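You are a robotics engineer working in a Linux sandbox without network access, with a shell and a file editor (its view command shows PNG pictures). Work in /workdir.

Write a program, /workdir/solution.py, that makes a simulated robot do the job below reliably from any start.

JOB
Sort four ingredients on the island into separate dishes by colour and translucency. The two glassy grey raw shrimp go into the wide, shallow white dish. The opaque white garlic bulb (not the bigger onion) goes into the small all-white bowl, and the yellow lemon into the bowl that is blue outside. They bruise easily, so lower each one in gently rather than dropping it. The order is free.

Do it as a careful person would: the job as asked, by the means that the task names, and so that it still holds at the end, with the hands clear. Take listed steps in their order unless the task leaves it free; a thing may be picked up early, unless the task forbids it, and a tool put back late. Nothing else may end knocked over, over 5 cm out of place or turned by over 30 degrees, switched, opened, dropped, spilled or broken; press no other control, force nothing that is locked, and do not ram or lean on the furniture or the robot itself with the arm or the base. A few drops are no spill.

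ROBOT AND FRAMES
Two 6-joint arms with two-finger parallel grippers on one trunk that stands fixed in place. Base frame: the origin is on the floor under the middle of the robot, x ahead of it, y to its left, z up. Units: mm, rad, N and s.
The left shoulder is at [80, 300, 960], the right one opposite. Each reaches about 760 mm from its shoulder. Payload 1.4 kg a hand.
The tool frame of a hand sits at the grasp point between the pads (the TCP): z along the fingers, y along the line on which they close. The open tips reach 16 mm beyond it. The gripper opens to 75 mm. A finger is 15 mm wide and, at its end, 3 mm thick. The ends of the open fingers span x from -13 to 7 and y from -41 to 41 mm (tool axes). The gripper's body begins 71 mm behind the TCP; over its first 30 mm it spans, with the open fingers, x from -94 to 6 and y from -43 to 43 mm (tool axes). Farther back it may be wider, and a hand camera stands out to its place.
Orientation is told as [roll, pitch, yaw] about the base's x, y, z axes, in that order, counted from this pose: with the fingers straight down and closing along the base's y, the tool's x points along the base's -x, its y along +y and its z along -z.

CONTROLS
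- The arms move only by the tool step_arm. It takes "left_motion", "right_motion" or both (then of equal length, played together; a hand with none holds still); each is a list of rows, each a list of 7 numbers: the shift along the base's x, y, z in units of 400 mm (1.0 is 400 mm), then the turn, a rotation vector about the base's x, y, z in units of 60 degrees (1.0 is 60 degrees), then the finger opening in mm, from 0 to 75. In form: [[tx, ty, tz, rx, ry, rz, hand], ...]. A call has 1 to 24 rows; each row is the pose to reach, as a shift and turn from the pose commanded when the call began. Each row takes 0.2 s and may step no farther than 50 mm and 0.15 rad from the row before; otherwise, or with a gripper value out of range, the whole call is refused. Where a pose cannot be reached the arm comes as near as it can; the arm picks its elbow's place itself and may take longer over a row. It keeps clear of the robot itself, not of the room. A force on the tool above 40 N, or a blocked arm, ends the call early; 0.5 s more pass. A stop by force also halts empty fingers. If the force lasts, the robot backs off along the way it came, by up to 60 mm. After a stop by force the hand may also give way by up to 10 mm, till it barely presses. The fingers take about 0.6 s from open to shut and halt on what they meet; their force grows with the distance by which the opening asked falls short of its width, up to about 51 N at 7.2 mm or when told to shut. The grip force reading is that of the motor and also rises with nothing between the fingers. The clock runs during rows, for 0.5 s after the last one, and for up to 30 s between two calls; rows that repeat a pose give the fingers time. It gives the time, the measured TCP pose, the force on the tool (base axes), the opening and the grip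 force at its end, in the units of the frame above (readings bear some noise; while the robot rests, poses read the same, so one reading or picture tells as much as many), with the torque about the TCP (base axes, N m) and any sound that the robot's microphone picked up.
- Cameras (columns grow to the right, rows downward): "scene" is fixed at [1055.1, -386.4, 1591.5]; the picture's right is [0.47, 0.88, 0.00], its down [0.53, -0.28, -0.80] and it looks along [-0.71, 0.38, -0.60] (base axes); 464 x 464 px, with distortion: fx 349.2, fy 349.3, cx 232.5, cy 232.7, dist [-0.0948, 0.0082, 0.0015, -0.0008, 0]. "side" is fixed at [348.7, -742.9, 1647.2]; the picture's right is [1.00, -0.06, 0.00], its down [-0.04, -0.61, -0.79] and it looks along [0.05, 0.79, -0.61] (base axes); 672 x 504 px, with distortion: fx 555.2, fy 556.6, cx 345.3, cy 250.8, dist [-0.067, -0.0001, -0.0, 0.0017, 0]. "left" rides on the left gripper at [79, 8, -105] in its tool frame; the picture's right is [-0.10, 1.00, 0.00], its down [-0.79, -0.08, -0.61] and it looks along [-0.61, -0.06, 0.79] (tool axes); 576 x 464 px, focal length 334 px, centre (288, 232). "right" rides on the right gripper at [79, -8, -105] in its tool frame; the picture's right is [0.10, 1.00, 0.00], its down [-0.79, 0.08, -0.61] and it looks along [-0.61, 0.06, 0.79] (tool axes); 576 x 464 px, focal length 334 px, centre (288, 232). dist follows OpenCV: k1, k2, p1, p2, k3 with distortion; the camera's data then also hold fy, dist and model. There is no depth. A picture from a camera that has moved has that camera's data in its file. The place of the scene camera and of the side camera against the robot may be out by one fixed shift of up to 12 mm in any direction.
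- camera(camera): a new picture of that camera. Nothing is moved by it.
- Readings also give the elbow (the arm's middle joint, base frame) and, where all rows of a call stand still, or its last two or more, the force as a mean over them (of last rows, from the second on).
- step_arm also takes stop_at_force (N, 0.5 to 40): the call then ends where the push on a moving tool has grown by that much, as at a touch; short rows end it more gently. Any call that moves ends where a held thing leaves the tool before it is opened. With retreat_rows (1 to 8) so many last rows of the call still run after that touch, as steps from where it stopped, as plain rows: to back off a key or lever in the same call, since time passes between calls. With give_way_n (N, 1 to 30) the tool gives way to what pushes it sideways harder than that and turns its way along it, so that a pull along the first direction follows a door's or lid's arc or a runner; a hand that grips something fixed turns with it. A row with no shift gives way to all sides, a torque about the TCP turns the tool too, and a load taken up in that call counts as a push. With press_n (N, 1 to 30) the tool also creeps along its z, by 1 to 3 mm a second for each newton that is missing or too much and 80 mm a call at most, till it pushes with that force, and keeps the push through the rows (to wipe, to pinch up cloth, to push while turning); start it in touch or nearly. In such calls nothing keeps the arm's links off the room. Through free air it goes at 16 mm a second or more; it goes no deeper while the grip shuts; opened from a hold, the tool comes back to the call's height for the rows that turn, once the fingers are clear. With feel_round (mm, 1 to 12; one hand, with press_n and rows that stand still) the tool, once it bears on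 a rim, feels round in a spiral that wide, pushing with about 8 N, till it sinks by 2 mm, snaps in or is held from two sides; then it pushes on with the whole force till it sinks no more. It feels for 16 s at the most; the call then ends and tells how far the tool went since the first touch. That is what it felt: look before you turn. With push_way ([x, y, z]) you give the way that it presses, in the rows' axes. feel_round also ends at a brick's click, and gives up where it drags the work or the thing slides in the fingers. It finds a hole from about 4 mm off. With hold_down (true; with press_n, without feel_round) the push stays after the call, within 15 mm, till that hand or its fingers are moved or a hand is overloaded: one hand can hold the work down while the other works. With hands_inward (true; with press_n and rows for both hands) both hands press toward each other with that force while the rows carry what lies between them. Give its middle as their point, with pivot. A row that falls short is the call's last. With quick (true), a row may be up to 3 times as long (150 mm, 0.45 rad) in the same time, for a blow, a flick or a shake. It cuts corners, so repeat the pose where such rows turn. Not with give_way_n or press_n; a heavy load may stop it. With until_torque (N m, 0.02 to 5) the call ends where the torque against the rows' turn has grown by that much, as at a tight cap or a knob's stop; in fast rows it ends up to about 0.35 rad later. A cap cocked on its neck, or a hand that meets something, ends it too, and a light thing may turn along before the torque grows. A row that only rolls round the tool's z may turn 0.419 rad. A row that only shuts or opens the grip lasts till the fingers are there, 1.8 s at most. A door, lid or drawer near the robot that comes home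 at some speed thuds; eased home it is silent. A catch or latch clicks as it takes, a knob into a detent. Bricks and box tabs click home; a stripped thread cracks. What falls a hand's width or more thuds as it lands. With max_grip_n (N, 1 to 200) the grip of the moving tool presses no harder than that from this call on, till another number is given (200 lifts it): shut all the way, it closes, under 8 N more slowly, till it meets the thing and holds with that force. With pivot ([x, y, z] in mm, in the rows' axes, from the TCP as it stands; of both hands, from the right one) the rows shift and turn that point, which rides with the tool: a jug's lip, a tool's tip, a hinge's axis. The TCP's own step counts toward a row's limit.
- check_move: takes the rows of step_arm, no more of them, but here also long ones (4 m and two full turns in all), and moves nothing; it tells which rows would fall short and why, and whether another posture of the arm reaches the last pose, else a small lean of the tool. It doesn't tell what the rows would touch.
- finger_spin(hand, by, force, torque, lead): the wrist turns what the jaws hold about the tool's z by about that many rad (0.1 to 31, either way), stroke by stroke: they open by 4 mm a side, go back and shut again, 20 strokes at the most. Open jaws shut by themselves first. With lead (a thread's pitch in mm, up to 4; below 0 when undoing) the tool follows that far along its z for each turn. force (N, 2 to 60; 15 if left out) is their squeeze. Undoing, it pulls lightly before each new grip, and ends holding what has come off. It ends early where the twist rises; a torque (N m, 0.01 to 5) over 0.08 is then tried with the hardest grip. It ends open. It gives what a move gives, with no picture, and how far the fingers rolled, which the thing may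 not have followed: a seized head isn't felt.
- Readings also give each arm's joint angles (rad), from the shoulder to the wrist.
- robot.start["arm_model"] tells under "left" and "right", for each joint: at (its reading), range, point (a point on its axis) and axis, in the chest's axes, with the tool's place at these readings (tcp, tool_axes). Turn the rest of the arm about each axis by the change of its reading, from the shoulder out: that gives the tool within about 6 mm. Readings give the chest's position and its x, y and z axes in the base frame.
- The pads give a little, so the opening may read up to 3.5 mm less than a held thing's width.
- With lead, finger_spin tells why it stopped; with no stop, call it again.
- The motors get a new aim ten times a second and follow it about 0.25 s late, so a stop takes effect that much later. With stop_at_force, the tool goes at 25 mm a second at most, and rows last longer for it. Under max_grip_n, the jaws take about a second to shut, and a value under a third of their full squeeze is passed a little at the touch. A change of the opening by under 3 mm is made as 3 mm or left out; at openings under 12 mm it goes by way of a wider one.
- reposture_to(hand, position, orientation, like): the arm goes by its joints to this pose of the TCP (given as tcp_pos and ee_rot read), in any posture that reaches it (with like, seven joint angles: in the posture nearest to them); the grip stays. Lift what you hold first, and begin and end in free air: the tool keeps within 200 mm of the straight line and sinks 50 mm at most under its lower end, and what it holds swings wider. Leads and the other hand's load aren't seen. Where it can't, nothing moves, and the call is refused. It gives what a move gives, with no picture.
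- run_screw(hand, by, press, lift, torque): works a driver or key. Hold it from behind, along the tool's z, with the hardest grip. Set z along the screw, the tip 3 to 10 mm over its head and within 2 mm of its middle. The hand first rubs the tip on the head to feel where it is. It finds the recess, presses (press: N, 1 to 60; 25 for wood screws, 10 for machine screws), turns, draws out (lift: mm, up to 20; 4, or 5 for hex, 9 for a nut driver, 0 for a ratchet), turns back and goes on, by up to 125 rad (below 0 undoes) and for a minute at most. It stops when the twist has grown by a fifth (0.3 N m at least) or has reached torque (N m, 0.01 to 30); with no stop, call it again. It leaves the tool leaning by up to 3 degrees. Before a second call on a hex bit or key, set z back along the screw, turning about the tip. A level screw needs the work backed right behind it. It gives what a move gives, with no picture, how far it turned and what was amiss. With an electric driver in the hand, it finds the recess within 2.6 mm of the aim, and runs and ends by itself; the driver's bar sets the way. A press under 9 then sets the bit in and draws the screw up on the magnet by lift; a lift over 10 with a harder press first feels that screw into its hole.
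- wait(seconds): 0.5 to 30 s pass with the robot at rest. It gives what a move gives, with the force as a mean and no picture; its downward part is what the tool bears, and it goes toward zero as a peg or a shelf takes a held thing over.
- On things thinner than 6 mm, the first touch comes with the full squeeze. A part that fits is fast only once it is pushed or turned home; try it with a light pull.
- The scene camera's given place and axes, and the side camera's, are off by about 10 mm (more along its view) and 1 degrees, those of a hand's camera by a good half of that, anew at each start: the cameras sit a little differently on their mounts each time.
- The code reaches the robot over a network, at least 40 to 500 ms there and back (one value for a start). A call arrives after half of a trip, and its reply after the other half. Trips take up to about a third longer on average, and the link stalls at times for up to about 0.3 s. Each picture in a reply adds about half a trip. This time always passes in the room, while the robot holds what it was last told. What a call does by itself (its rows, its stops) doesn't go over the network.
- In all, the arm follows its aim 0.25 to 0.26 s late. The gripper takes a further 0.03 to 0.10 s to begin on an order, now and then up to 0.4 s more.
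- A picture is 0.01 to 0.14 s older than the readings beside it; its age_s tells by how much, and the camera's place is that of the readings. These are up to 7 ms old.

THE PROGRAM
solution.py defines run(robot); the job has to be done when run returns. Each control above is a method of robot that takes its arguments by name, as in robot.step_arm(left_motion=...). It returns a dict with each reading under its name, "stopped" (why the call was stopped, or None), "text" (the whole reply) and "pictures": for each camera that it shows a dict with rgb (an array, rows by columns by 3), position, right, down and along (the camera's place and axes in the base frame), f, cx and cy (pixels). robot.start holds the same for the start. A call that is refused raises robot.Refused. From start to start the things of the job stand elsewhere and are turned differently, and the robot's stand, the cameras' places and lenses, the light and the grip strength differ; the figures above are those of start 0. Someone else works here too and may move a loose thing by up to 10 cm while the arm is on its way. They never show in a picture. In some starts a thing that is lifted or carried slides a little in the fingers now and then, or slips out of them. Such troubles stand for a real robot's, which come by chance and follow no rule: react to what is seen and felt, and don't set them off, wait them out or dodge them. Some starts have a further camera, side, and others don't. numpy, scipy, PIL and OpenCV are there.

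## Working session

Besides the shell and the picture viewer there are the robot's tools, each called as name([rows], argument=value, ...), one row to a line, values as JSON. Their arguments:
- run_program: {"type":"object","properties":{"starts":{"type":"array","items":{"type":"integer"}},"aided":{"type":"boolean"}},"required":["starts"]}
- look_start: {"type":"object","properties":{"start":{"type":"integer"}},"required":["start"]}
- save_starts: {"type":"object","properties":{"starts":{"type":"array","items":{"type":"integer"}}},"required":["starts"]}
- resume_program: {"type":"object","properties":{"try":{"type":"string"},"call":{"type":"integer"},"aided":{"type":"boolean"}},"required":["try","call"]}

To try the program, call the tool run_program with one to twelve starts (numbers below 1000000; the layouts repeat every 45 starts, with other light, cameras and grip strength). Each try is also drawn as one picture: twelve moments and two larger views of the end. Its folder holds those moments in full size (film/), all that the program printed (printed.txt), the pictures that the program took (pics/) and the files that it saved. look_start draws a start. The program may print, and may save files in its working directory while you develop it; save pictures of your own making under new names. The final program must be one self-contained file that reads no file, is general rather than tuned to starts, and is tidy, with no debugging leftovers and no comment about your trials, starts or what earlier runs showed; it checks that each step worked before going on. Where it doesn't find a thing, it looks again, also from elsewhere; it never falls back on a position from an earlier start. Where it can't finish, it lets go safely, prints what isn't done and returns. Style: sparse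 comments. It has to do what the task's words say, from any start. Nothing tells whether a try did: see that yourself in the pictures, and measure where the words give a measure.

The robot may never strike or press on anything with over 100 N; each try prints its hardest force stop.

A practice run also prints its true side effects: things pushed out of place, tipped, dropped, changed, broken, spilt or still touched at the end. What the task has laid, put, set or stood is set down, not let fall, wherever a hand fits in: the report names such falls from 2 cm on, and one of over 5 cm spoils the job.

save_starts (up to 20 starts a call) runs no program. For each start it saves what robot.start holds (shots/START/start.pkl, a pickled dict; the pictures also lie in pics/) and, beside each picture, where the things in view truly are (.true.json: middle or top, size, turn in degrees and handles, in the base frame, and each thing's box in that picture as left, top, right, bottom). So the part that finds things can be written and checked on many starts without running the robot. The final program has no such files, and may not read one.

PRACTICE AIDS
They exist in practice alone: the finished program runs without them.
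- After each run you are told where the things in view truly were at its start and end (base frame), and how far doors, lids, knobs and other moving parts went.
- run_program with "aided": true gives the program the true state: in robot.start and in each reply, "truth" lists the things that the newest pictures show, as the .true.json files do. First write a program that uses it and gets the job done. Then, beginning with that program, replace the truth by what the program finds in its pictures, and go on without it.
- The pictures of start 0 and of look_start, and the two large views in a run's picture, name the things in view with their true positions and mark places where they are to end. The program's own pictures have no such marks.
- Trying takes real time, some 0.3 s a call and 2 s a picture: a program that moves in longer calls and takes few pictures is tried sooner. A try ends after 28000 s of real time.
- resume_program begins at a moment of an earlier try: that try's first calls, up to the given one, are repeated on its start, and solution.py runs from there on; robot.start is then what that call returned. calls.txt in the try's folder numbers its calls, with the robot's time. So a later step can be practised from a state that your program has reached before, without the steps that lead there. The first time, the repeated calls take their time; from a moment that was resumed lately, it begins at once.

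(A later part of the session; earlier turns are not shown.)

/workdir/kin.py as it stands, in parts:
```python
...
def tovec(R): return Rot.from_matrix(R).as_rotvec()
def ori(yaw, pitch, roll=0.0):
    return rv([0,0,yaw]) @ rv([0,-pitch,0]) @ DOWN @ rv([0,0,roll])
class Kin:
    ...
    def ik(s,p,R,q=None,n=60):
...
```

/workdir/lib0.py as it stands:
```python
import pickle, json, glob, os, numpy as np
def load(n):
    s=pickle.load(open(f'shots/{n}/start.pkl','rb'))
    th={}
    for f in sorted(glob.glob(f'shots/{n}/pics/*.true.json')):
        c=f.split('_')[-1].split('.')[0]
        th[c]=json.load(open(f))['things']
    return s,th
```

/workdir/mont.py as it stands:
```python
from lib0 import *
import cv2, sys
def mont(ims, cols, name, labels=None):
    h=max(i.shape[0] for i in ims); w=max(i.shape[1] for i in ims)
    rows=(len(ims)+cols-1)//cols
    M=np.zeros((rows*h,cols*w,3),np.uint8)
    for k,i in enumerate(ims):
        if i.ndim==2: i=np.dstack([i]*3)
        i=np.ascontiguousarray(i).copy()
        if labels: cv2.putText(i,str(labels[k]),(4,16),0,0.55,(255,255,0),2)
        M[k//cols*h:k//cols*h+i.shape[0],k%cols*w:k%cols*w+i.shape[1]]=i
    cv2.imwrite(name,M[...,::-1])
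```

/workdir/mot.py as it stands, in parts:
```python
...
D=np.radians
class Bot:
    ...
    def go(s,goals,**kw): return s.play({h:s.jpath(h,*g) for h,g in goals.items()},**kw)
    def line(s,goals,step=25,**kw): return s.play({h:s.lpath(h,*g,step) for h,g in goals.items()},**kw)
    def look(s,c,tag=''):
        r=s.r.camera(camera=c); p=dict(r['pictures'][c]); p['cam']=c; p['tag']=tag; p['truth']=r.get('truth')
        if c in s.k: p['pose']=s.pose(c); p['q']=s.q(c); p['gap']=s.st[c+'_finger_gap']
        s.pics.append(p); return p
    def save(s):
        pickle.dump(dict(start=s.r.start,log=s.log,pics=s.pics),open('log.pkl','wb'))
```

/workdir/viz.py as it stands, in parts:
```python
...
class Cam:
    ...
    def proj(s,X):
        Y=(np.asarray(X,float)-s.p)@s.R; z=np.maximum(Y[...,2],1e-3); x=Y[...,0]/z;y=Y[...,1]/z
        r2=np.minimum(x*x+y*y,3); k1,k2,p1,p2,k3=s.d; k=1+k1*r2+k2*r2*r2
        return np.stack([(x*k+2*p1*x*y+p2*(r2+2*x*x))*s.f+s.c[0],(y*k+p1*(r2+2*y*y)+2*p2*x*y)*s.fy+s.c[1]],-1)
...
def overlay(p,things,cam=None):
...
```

View /workdir/view/a.png

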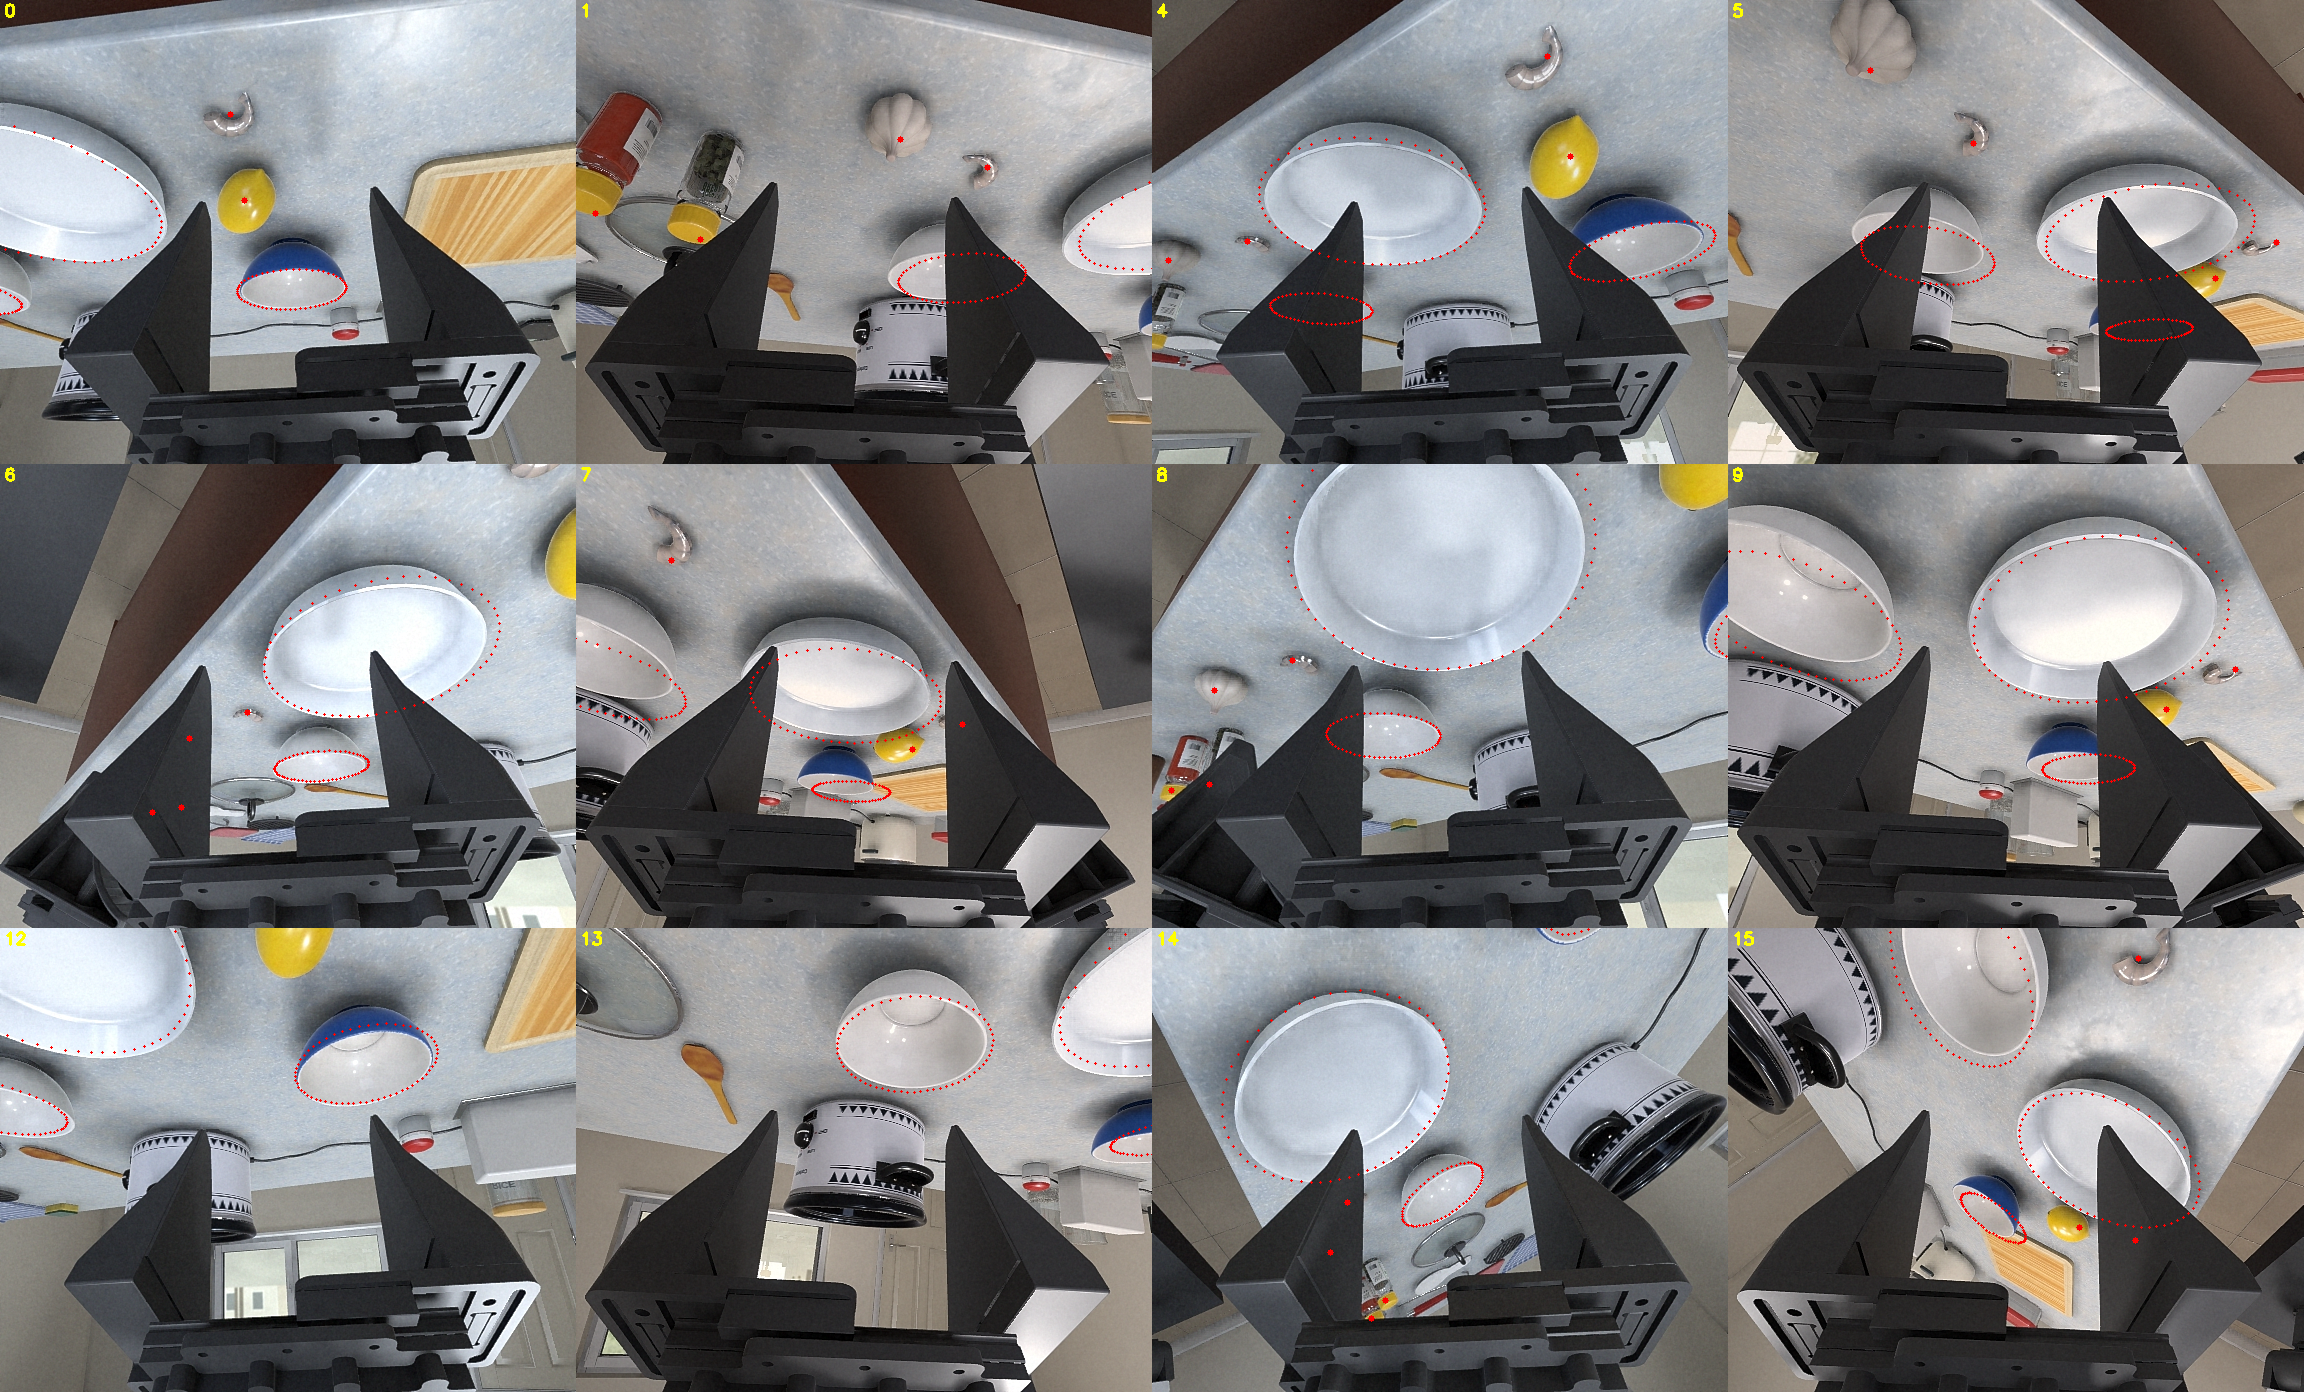

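```bash
cd /workdir; cat > reg.py <<'E'
from viz import *
Z=910.
def ray(cam,u):
    u=np.asarray(u,float)
    x=(u-cam.c)/[cam.f,cam.fy]
    if cam.d.any():
        x=cv2.undistortPoints(x.reshape(-1,1,2),np.eye(3),cam.d).reshape(x.shape)
    return np.concatenate([x,np.ones(x.shape[:-1]+(1,))],-1)@cam.R.T
def onplane(cam,u,z=Z):
    d=ray(cam,u); return cam.p+d*((z-cam.p[2])/d[...,2])[...,None]
def rect(p,cam,x0,x1,y0,y1,res,z=Z):
    X,Y=np.meshgrid(np.arange(x0,x1,res),np.arange(y0,y1,res),indexing='ij')
    W=np.dstack([X,Y,np.full(X.shape,z)])
    u=cam.proj(W).astype(np.float32)
    im=cv2.remap(p['rgb'],u[...,0],u[...,1],cv2.INTER_CUBIC)
    h,w=p['rgb'].shape[:2]
    ok=(u[...,0]>2)&(u[...,0]<w-3)&(u[...,1]>2)&(u[...,1]<h-3)&(((W-cam.p)@cam.R[:,2])>20)
    return im,ok,u
E
python3 -c "
from reg import *
L=pickle.load(open('runs/005_start0/log.pkl','rb'))
P=L['pics']
ims=[]
for i in (0,4,10,20,1,30):
    im,ok,u=rect(P[i],Cam(P[i]),280,620,100,450,0.7)
    g=cv2.cvtColor(im,cv2.COLOR_RGB2GRAY).astype(np.float32)
    f=im.astype(np.float32)+5
    l=np.log(f)
    w=l[...,0]-l[...,2]
    d=cv2.GaussianBlur(w,(0,0),1.5)-cv2.GaussianBlur(w,(0,0),8)
    d2=cv2.GaussianBlur(l[...,1],(0,0),1.5)-cv2.GaussianBlur(l[...,1],(0,0),8)
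    if i!=1: ims+= [np.uint8(np.clip(128+d*2500,0,255))*ok, np.uint8(np.clip(128+d2*2500,0,255))*ok]
mont(ims[0::2]+ims[1::2],5,'view/a.png')
"
```

```text
(no output)
```

View /workdir/view/a.png

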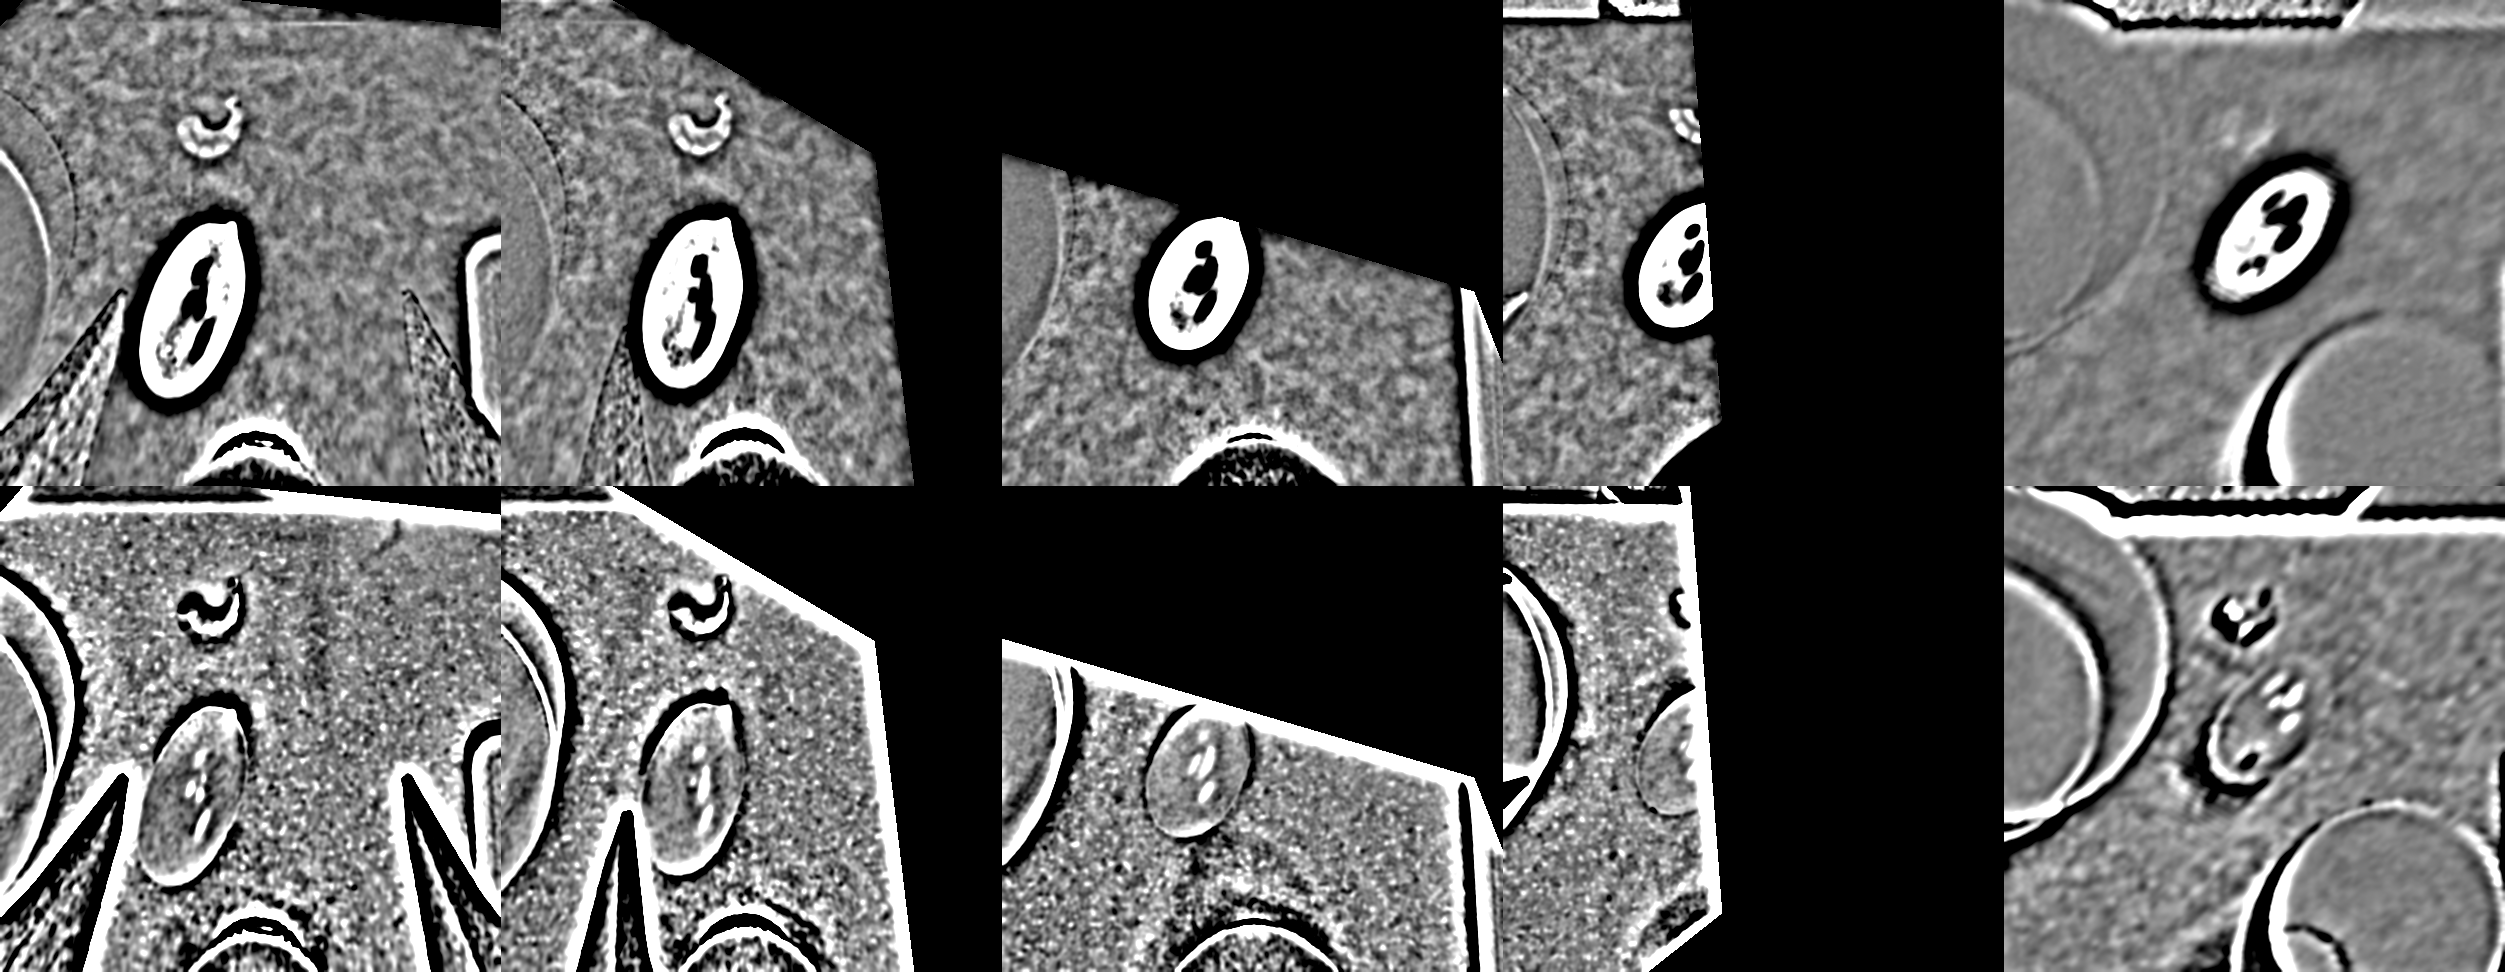

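```bash
cd /workdir; cat > ba.py <<'E'
from reg import *
from scipy.optimize import least_squares
from scipy import sparse
import time
X0,X1,Y0,Y1=250,950,-750,750
RES=1.25
def texture(p,cam):
    im,ok,u=rect(p,cam,X0,X1,Y0,Y1,RES)
    l=np.log(im.astype(np.float32)+5)
    g=lambda a,s:cv2.GaussianBlur(a,(0,0),s)
    w=l[...,0]-l[...,2]; v=l.mean(2)
    dw=g(w,1.0)-g(w,5); dv=g(v,0.8)-g(v,4)
    X,Y=np.meshgrid(np.arange(X0,X1,RES),np.arange(Y0,Y1,RES),indexing='ij')
    W=np.dstack([X,Y,np.full(X.shape,Z)])-cam.p
    dist=np.linalg.norm(W,axis=2); depth=W@cam.R[:,2]
    foot=depth**2/cam.f/(-W[...,2])*depth/dist
    bad=(~ok)|(g(abs(dv),2)>0.045)|(g(abs(dw),2)>0.045)|(v<np.log(70))|(foot>3.0)
    good=cv2.erode((~bad).astype(np.uint8),np.ones((5,5)))>0
    T=np.dstack([dw,dv])*good[...,None]
    n=np.sqrt(g(T*T,8)/(g(good.astype(np.float32),8)[...,None]+1e-3))+0.002
    return (T/n).astype(np.float32),good
def match(A,B,search=32,h=14):
    (Ta,ga),(Tb,gb)=A,B
    fa=cv2.blur(ga.astype(np.float32),(2*h+1,2*h+1)); fb=cv2.blur(gb.astype(np.float32),(2*h+1,2*h+1))
    out=[]
    m=h+search
    I,J=np.meshgrid(np.arange(m,ga.shape[0]-m,20),np.arange(m,ga.shape[1]-m,20),indexing='ij')
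    sel=(fa[I,J]>0.85)&(fb[I,J]>0.6)
    for i,j in zip(I[sel],J[sel]):
        t=Ta[i-h:i+h+1,j-h:j+h+1]
        c=cv2.matchTemplate(Tb[i-m:i+m+1,j-m:j+m+1],t,cv2.TM_CCORR)/(t*t).sum()
        _,best,_,(b,a)=cv2.minMaxLoc(c)
        if not(0<a<2*search and 0<b<2*search): continue
        da=0.5*(c[a-1,b]-c[a+1,b])/(c[a-1,b]-2*best+c[a+1,b]); db=0.5*(c[a,b-1]-c[a,b+1])/(c[a,b-1]-2*best+c[a,b+1])
        c[max(0,a-4):a+5,max(0,b-4):b+5]=0
        if best>0.35 and c.max()<0.75*best:
            out.append([X0+i*RES,Y0+j*RES,X0+(i+a+da-search)*RES,Y0+(j+b+db-search)*RES,best])
    return np.array(out).reshape(-1,5),sel.sum()
import copy
def moved(cam,x):
    c=copy.copy(cam); c.p=cam.p+x[:3]; c.R=rv(x[3:]/200)@cam.R; return c
def solve(cams,pairs,x0=None,extra=None):
    n=len(cams)
    def res(x):
        C=[moved(c,x[6*i:6*i+6]) for i,c in enumerate(cams)]
        r=[(onplane(C[a],ua)-onplane(C[b],ub))[:,:2].ravel()/0.5*(C[a].p[2]-Z)**-1*(cams[a].p[2]-Z) for a,b,ua,ub in pairs]
        if extra: r+=[f(C[a]) for a,f,_ in extra]
        return np.concatenate(r+[x/15])
    rows=sum(2*len(p[2]) for p in pairs)+sum(e[2] for e in extra or [])+6*n
    S=np.zeros((rows,6*n),bool); k=0
    for a,b,ua,ub in pairs:
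        S[k:k+2*len(ua),6*a:6*a+6]=1;S[k:k+2*len(ua),6*b:6*b+6]=1;k+=2*len(ua)
    for a,f,m in extra or []:
        S[k:k+m,6*a:6*a+6]=1;k+=m
    S[k:]=np.eye(6*n)
    x=np.zeros(6*n) if x0 is None else x0.copy()
    from scipy.optimize._numdiff import approx_derivative
    Ss=sparse.csr_matrix(S)
    for it,sc in enumerate([20,10,5,3,2,2,2,2]):
        r=res(x); J=approx_derivative(res,x,method='2-point',abs_step=1e-3,f0=r,sparsity=Ss)
        w=1/(1+(r/sc)**2); w[-6*n:]=1
        JW=J.T.multiply(w)
        x=x-np.linalg.solve((JW@J).toarray(),JW@r)
    r=res(x)[:-6*n]
    print('med res',np.median(abs(r))*0.5,'out',np.mean(abs(r)>4))
    return x
def allpairs(P,cams,search):
    T=[texture(p,c) for p,c in zip(P,cams)]
    pairs=[]
    for a in range(len(P)):
        for b in range(a):
            M,n=match(T[a],T[b],search)
            if len(M)>=4:
                f=lambda c,m:c.proj(np.c_[m,np.full(len(m),Z)])
                pairs.append((a,b,f(cams[a],M[:,:2]),f(cams[b],M[:,2:4])))
    return pairs
if __name__=='__main__':
    L=pickle.load(open(sys.argv[1]+'/log.pkl','rb'))
    P=[p for p in L['pics'] if p['cam'] in('left','right')]
    cams=[Cam(p) for p in P]
    t=time.time()
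    pairs=allpairs(P,cams,28); print(time.time()-t,len(pairs),sum(len(p[2]) for p in pairs))
    x=solve(cams,pairs)
    C=[moved(c,x[6*i:6*i+6]) for i,c in enumerate(cams)]
    pairs=allpairs(P,C,8); print(time.time()-t,len(pairs),sum(len(p[2]) for p in pairs))
    x=solve(cams,pairs,x)
    pickle.dump((x,pairs),open(sys.argv[1]+'/ba.pkl','wb'))
    for i in range(len(P)): print(i,P[i]['cam'],sum(len(p[2]) for p in pairs if i in p[:2]),np.round(x[6*i:6*i+3],1),np.round(np.degrees(x[6*i+3:6*i+6]/200),1))
    C=[moved(c,x[6*i:6*i+6]) for i,c in enumerate(cams)]
    idx=[0,1,8,9,14,15]
    mont([overlay(P[i],L['start']['truth'],C[i]) for i in idx],3,'view/a.png',idx)
E
python3 ba.py runs/005_start0
```

```text
26.30353546142578 309 7856
med res 0.11732942232975702 out 0.006810081466395112
54.32442760467529 330 8779
med res 0.09230276452492506 out 0.008486160154915138
0 left 355 [-0.5 -4.5  3.5] [ 0.1  0.2 -0.5]
1 right 647 [ 0.6  0.9 -1.1] [-1.3 -1.2  3.1]
2 left 351 [-0.5 -4.5  3.4] [ 0.1  0.1 -0.5]
3 right 641 [ 0.7  0.8 -1.1] [-1.4 -1.2  3.1]
4 left 456 [0.1 1.2 3.2] [ 0.5  0.1 -0.3]
5 right 694 [ 4.   1.1 -0.6] [-1.1 -1.8  3.1]
6 left 523 [2.6 4.7 2.7] [ 0.9 -0.1 -0.3]
7 right 343 [ 6.7  3.  -0.8] [-0.8 -2.1  3.1]
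8 left 815 [-1.   2.7  3.2] [ 0.8  0.  -0.5]
9 right 464 [ 4.4  1.2 -0.3] [-1.  -1.8  3.4]
10 left 564 [-2.5 -3.   4.1] [ 0.4  0.2 -0.6]
11 right 708 [0.6 0.3 0.2] [-1.4 -1.3  3.3]
12 left 651 [-4.2 -2.9  1.4] [ 0.4  0.3 -0.5]
13 right 626 [-0.6 -0.1 -0.2] [-2.1 -1.5  2.8]
14 left 771 [0.4 2.8 2.1] [ 0.5  0.2 -0.4]
15 right 626 [2.2 7.  4.1] [-1.9 -1.8  2.6]
16 left 871 [-4.3 -3.5  1.1] [ 0.4  0.3 -0.6]
17 right 877 [-5.8 -0.9 -4.6] [-2.1 -1.8  3. ]
18 left 549 [-0.3 -3.6  6.3] [ 0.3  0.  -0.3]
19 right 685 [-4.  -2.3 -0.9] [-0.5 -1.3  3.3]
20 left 546 [3.8 1.3 6.4] [ 0.4  0.1 -0.3]
21 right 311 [5.4 6.6 2.1] [-0.3 -1.4  3.2]
22 left 522 [-0.1 -1.1  6.2] [ 0.5  0.1 -0.7]
23 right 636 [3.2 0.7 0.1] [-0.5 -1.3  3.6]
24 left 720 [-3.3 -0.8  4.1] [ 0.5  0.3 -0.5]
25 right 446 [ 1.8 -1.   1.2] [-1.5 -1.5  3.3]
26 left 565 [-8.4 -1.7  0.7] [ 0.5  0.3 -0.6]
27 right 477 [-1.4 -1.9  2.8] [-2.7 -1.5  2.4]
28 left 405 [-0.7 -4.3  3.4] [ 0.1  0.1 -0.6]
29 right 713 [ 1.   1.6 -0.8] [-1.4 -1.2  3.3]
```

View /workdir/view/a.png

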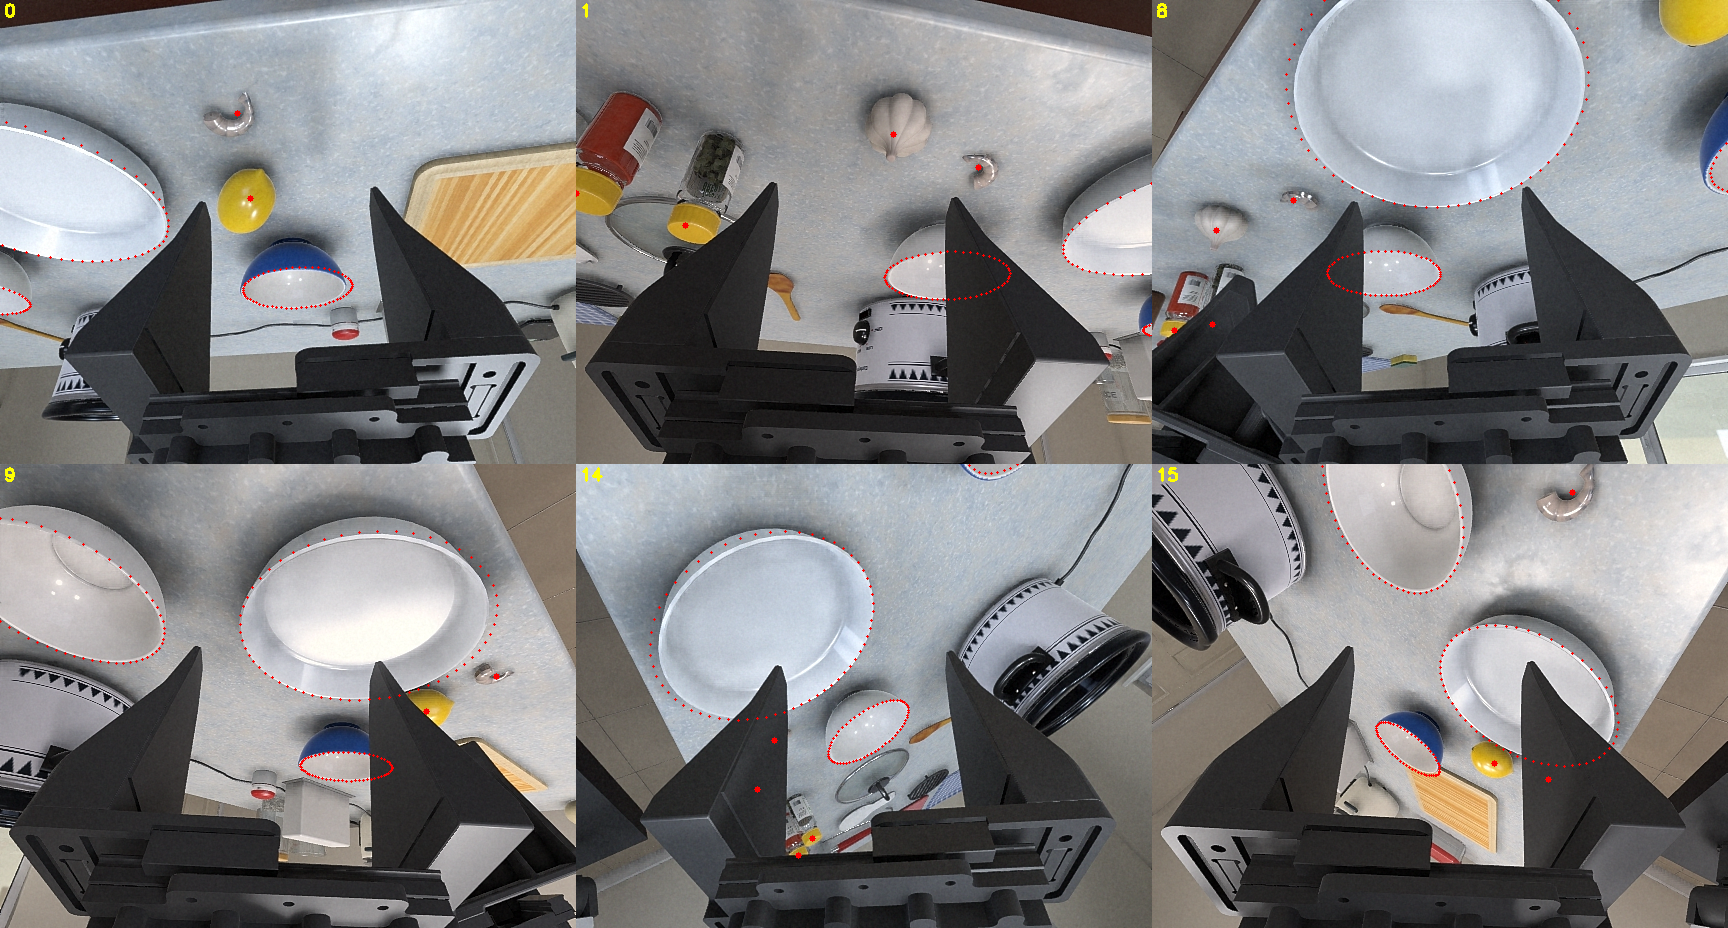

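```bash
cd /workdir; cat > kfit.py <<'E'
from ba import *
L=pickle.load(open(sys.argv[1]+'/log.pkl','rb')); x,pairs=pickle.load(open(sys.argv[1]+'/ba.pkl','rb'))
P=[p for p in L['pics'] if p['cam'] in('left','right')]
C=[moved(Cam(p),x[6*i:6*i+6]) for i,p in enumerate(P)]
K={h:Kin(L['start'],h) for h in ('left','right')}
for p in P[:6]:
    c=Cam(p); pp,R=p['pose']; print(p['cam'],np.round(R.T@(c.p-pp),1),np.round((R.T@c.R).T.ravel(),3), np.round(K[p['cam']].fk(p['q'])[0]-pp,1))
def run(mode):
    def res(v):
        out=[]
        g=v[-4:]
        for p,c in zip(P,C):
            h=p['cam']; a=v[:21] if h=='left' else v[21:42]
            pp,R,J,JP=K[h].fk(p['q'],True)
            c0=Cam(p)
            tau=np.array([np.cross(pp-R[:,2]*150-JP[i],[0,0,-1])@J[3:,i] for i in range(6)])/300
            dq=a[:6]/200+(a[12:18]*tau/200 if mode>=1 else 0)
            tw=J@dq
            Rw=rv(tw[3:])
            p2=pp+tw[:3]+Rw@(c0.p-pp+R@a[6:9]); R2=Rw@rv(R@a[9:12]/200)@c0.R
            if mode>=2: p2=p2+a[18:21]
            Rg=rv([0,0,g[2]/200]); o=np.array([450,0,910])
            pc=o+(1+g[3]/500)*Rg@(c.p-o)+[g[0],g[1],0]
            out.append(np.r_[p2-pc,tovec(R2@(Rg@c.R).T)*200])
        return np.r_[np.ravel(out),v*0.03]
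    r=least_squares(res,np.zeros(46))
    e=r.fun[:-46].reshape(-1,6)
    print(mode,'rms',np.round(np.sqrt((e**2).mean(0)),2),'max',np.round(abs(e).max(0),1))
    for a in (r.x[:21],r.x[21:42]): print('  dq deg',np.round(np.degrees(a[:6]/200),1),'mount',np.round(a[6:9],1),np.round(np.degrees(a[9:12]/200),1),'sag',np.round(np.degrees(a[12:18]/200),1),np.round(a[18:],1))
    print('  gauge',np.round(r.x[-4:],1))
for m in (0,1,2): run(m)
E
python3 kfit.py runs/005_start0
python3 -c "
from mont import *
ims=[]
for n in range(8):
  for h in ('left','right'):
    im=load(n)[0]['pictures'][h]['rgb']
    ims.append(cv2.resize(im[160:250,160:420],None,fx=1.6,fy=1.6))
mont(ims,4,'view/a.png')
"
```

```text
left [  79.5    7.8 -104.2] [-0.097  0.995 -0.    -0.787 -0.077 -0.612 -0.609 -0.059  0.791] [ 0.2  0.2 -0.6]
right [  78.4   -7.9 -104.2] [ 0.1    0.995  0.001 -0.787  0.08  -0.612 -0.609  0.061  0.791] [-0.4 -0.4 -0.4]
left [  79.5    7.8 -104.2] [-0.097  0.995 -0.    -0.787 -0.077 -0.612 -0.61  -0.059  0.791] [ 0.2  0.2 -0.6]
right [  78.5   -7.9 -104.3] [ 0.097  0.995  0.    -0.787  0.077 -0.612 -0.609  0.059  0.791] [-0.2 -0.3 -0.8]
left [  79.3    7.8 -104.4] [-0.096  0.995  0.001 -0.787 -0.076 -0.613 -0.61  -0.06   0.79 ] [ 0.2  0.  -0.2]
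right [  78.3   -8.2 -104.4] [ 0.098  0.995 -0.    -0.787  0.077 -0.612 -0.609  0.06   0.791] [ 0.3 -0.2 -0. ]
0 rms [0.79 0.53 0.34 0.65 0.43 0.53] max [1.4 1.2 0.7 1.4 0.9 1.1]
  dq deg [-0.4 -0.2  1.  -0.6  0.3  1.2] mount [  5.3   2.3 -13.9] [-0.1  0.1  1.1] sag [ 0.  0. -0.  0.  0.  0.] [0. 0. 0.]
  dq deg [ 0.9 -0.3 -0.1 -0.9  0.2 -2.3] mount [-1.1 -2.3 -3.4] [ 0.1  0.2 -1.5] sag [ 0.  0. -0. -0.  0. -0.] [ 0. -0. -0.]
  gauge [-0.3  4.1  3.6  9. ]
1 rms [0.6  0.57 0.36 0.65 0.28 0.53] max [1.1 1.2 0.8 1.6 0.7 1.1]
  dq deg [-0.4 -0.6  0.9 -0.2  0.3  0.9] mount [  5.3   1.9 -12. ] [-0.1  0.2  0.9] sag [-0.   0.3 -0.4  0.9  1.3  0.3] [0. 0. 0.]
  dq deg [ 0.9 -0.9 -0.7 -0.4  0.2 -1.6] mount [-1.3 -3.9 -1. ] [ 0.1  0.4 -2.2] sag [0.  0.4 0.2 0.9 1.5 0.3] [-0.  0.  0.]
  gauge [-0.5  4.1  3.6  9.7]
2 rms [0.34 0.47 0.3  0.62 0.25 0.52] max [1.  1.5 0.7 1.5 0.6 1.1]
  dq deg [-1.  -0.5  1.3 -0.1  0.2 -0.2] mount [  5.1   0.  -13. ] [-0.  0. -0.] sag [ 0.   0.1 -0.8  1.1  0.   0.9] [-1.8 -5.  -1.8]
  dq deg [ 1.1 -0.8  0.5 -0.9  0.1 -1.8] mount [-1.4 -4.1 -3.3] [ 0.   0.2 -2.2] sag [-0.   0.3 -0.3  1.1  0.2  1.1] [ 2.7  0.2 -0.7]
  gauge [-0.9  4.7  5.1  7.3]
```

View /workdir/view/a.png

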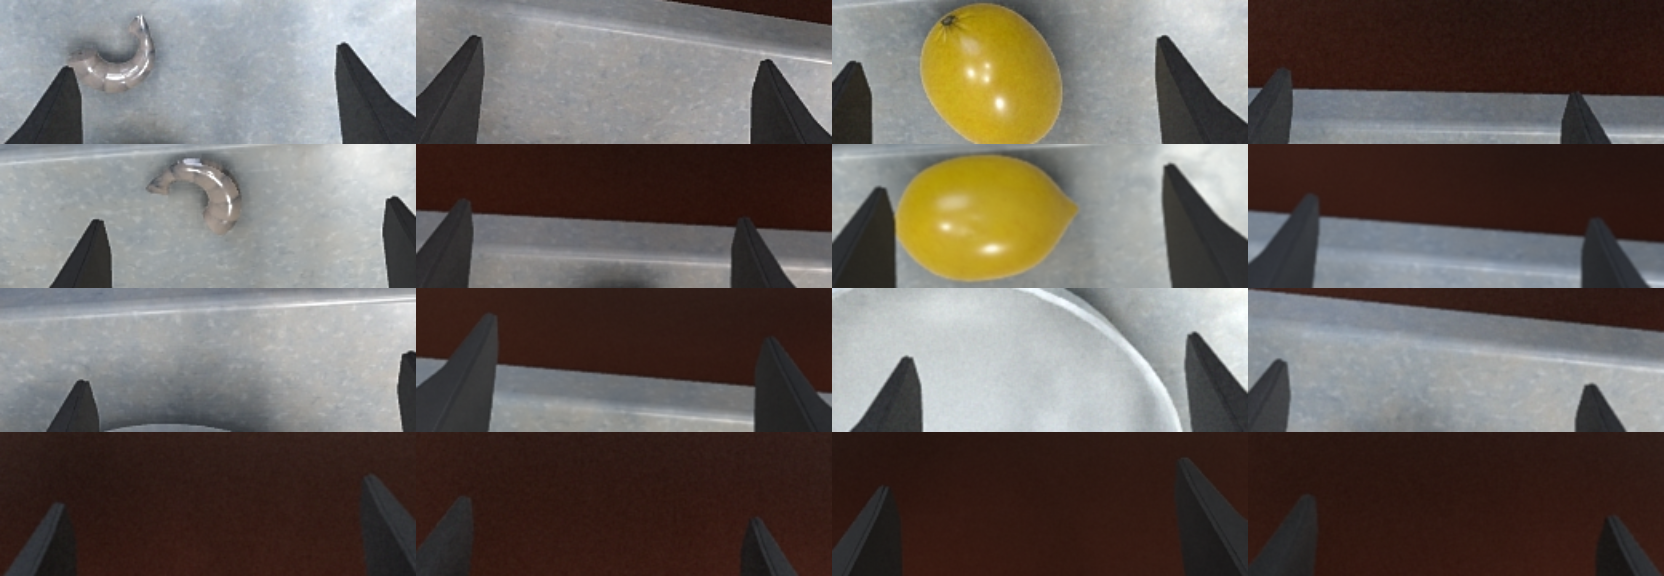

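```bash
cd /workdir; cat > solution.py <<'E'
import sys; sys.path.insert(0,'/workdir')
from mot import *
def run(robot):
    b=Bot(robot); H=('left','right'); sg={'left':1,'right':-1}
    b.line({h:(b.cmd[h][0]*[1,1,0]+[0,0,1020],ori(0,D(6))) for h in H},verbose=False)
    for (x,y,z,a,pit) in [(280,320,1080,20,20),(280,220,1080,-5,20),(290,120,1080,-15,20),(380,120,1100,-15,24),(380,230,1100,0,22),(380,330,1100,20,22),(480,300,1100,10,28),(480,160,1100,-15,30)]:
        b.go({h:(np.array([x,y*sg[h],z]),ori(D(a)*sg[h],D(pit))) for h in H},verbose=False)
        for h in H: b.look(h)
    b.go({h:(np.array([260,300*sg[h],1080]),ori(0,D(22))) for h in H},verbose=False)
    b.look('scene')
    b.save()
E
python3 -c "
from kin import *; from lib0 import *
s,th=load(0)
k=Kin(s,'left');D=np.radians
for (x,y,z,a,pit) in [(280,320,1080,20,20),(280,220,1080,-5,20),(290,120,1080,-15,20),(380,120,1100,-15,24),(380,230,1100,0,22),(380,330,1100,20,22),(480,300,1100,10,28),(480,160,1100,-15,30)]:
    q,e=k.ik(np.array([x,y,z]),ori(D(a),D(pit))); print(np.round(q,2),round(e,1))
"
```

```text
[-0.07 -0.26  1.63  1.43  1.66  0.26] 0.0
[ 0.37 -0.21  1.6   1.42  1.67  0.26] 0.0
[0.69 0.01 1.41 1.41 1.71 0.4 ] 0.0
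[0.53 0.28 1.02 1.44 1.68 0.25] 0.0
[0.23 0.14 1.18 1.44 1.66 0.21] 0.0
[-0.08  0.12  1.21  1.45  1.67  0.25] 0.0
[0.02 0.45 0.8  1.42 1.66 0.17] 0.1
[0.33 0.52 0.69 1.41 1.6  0.06] 0.0
```

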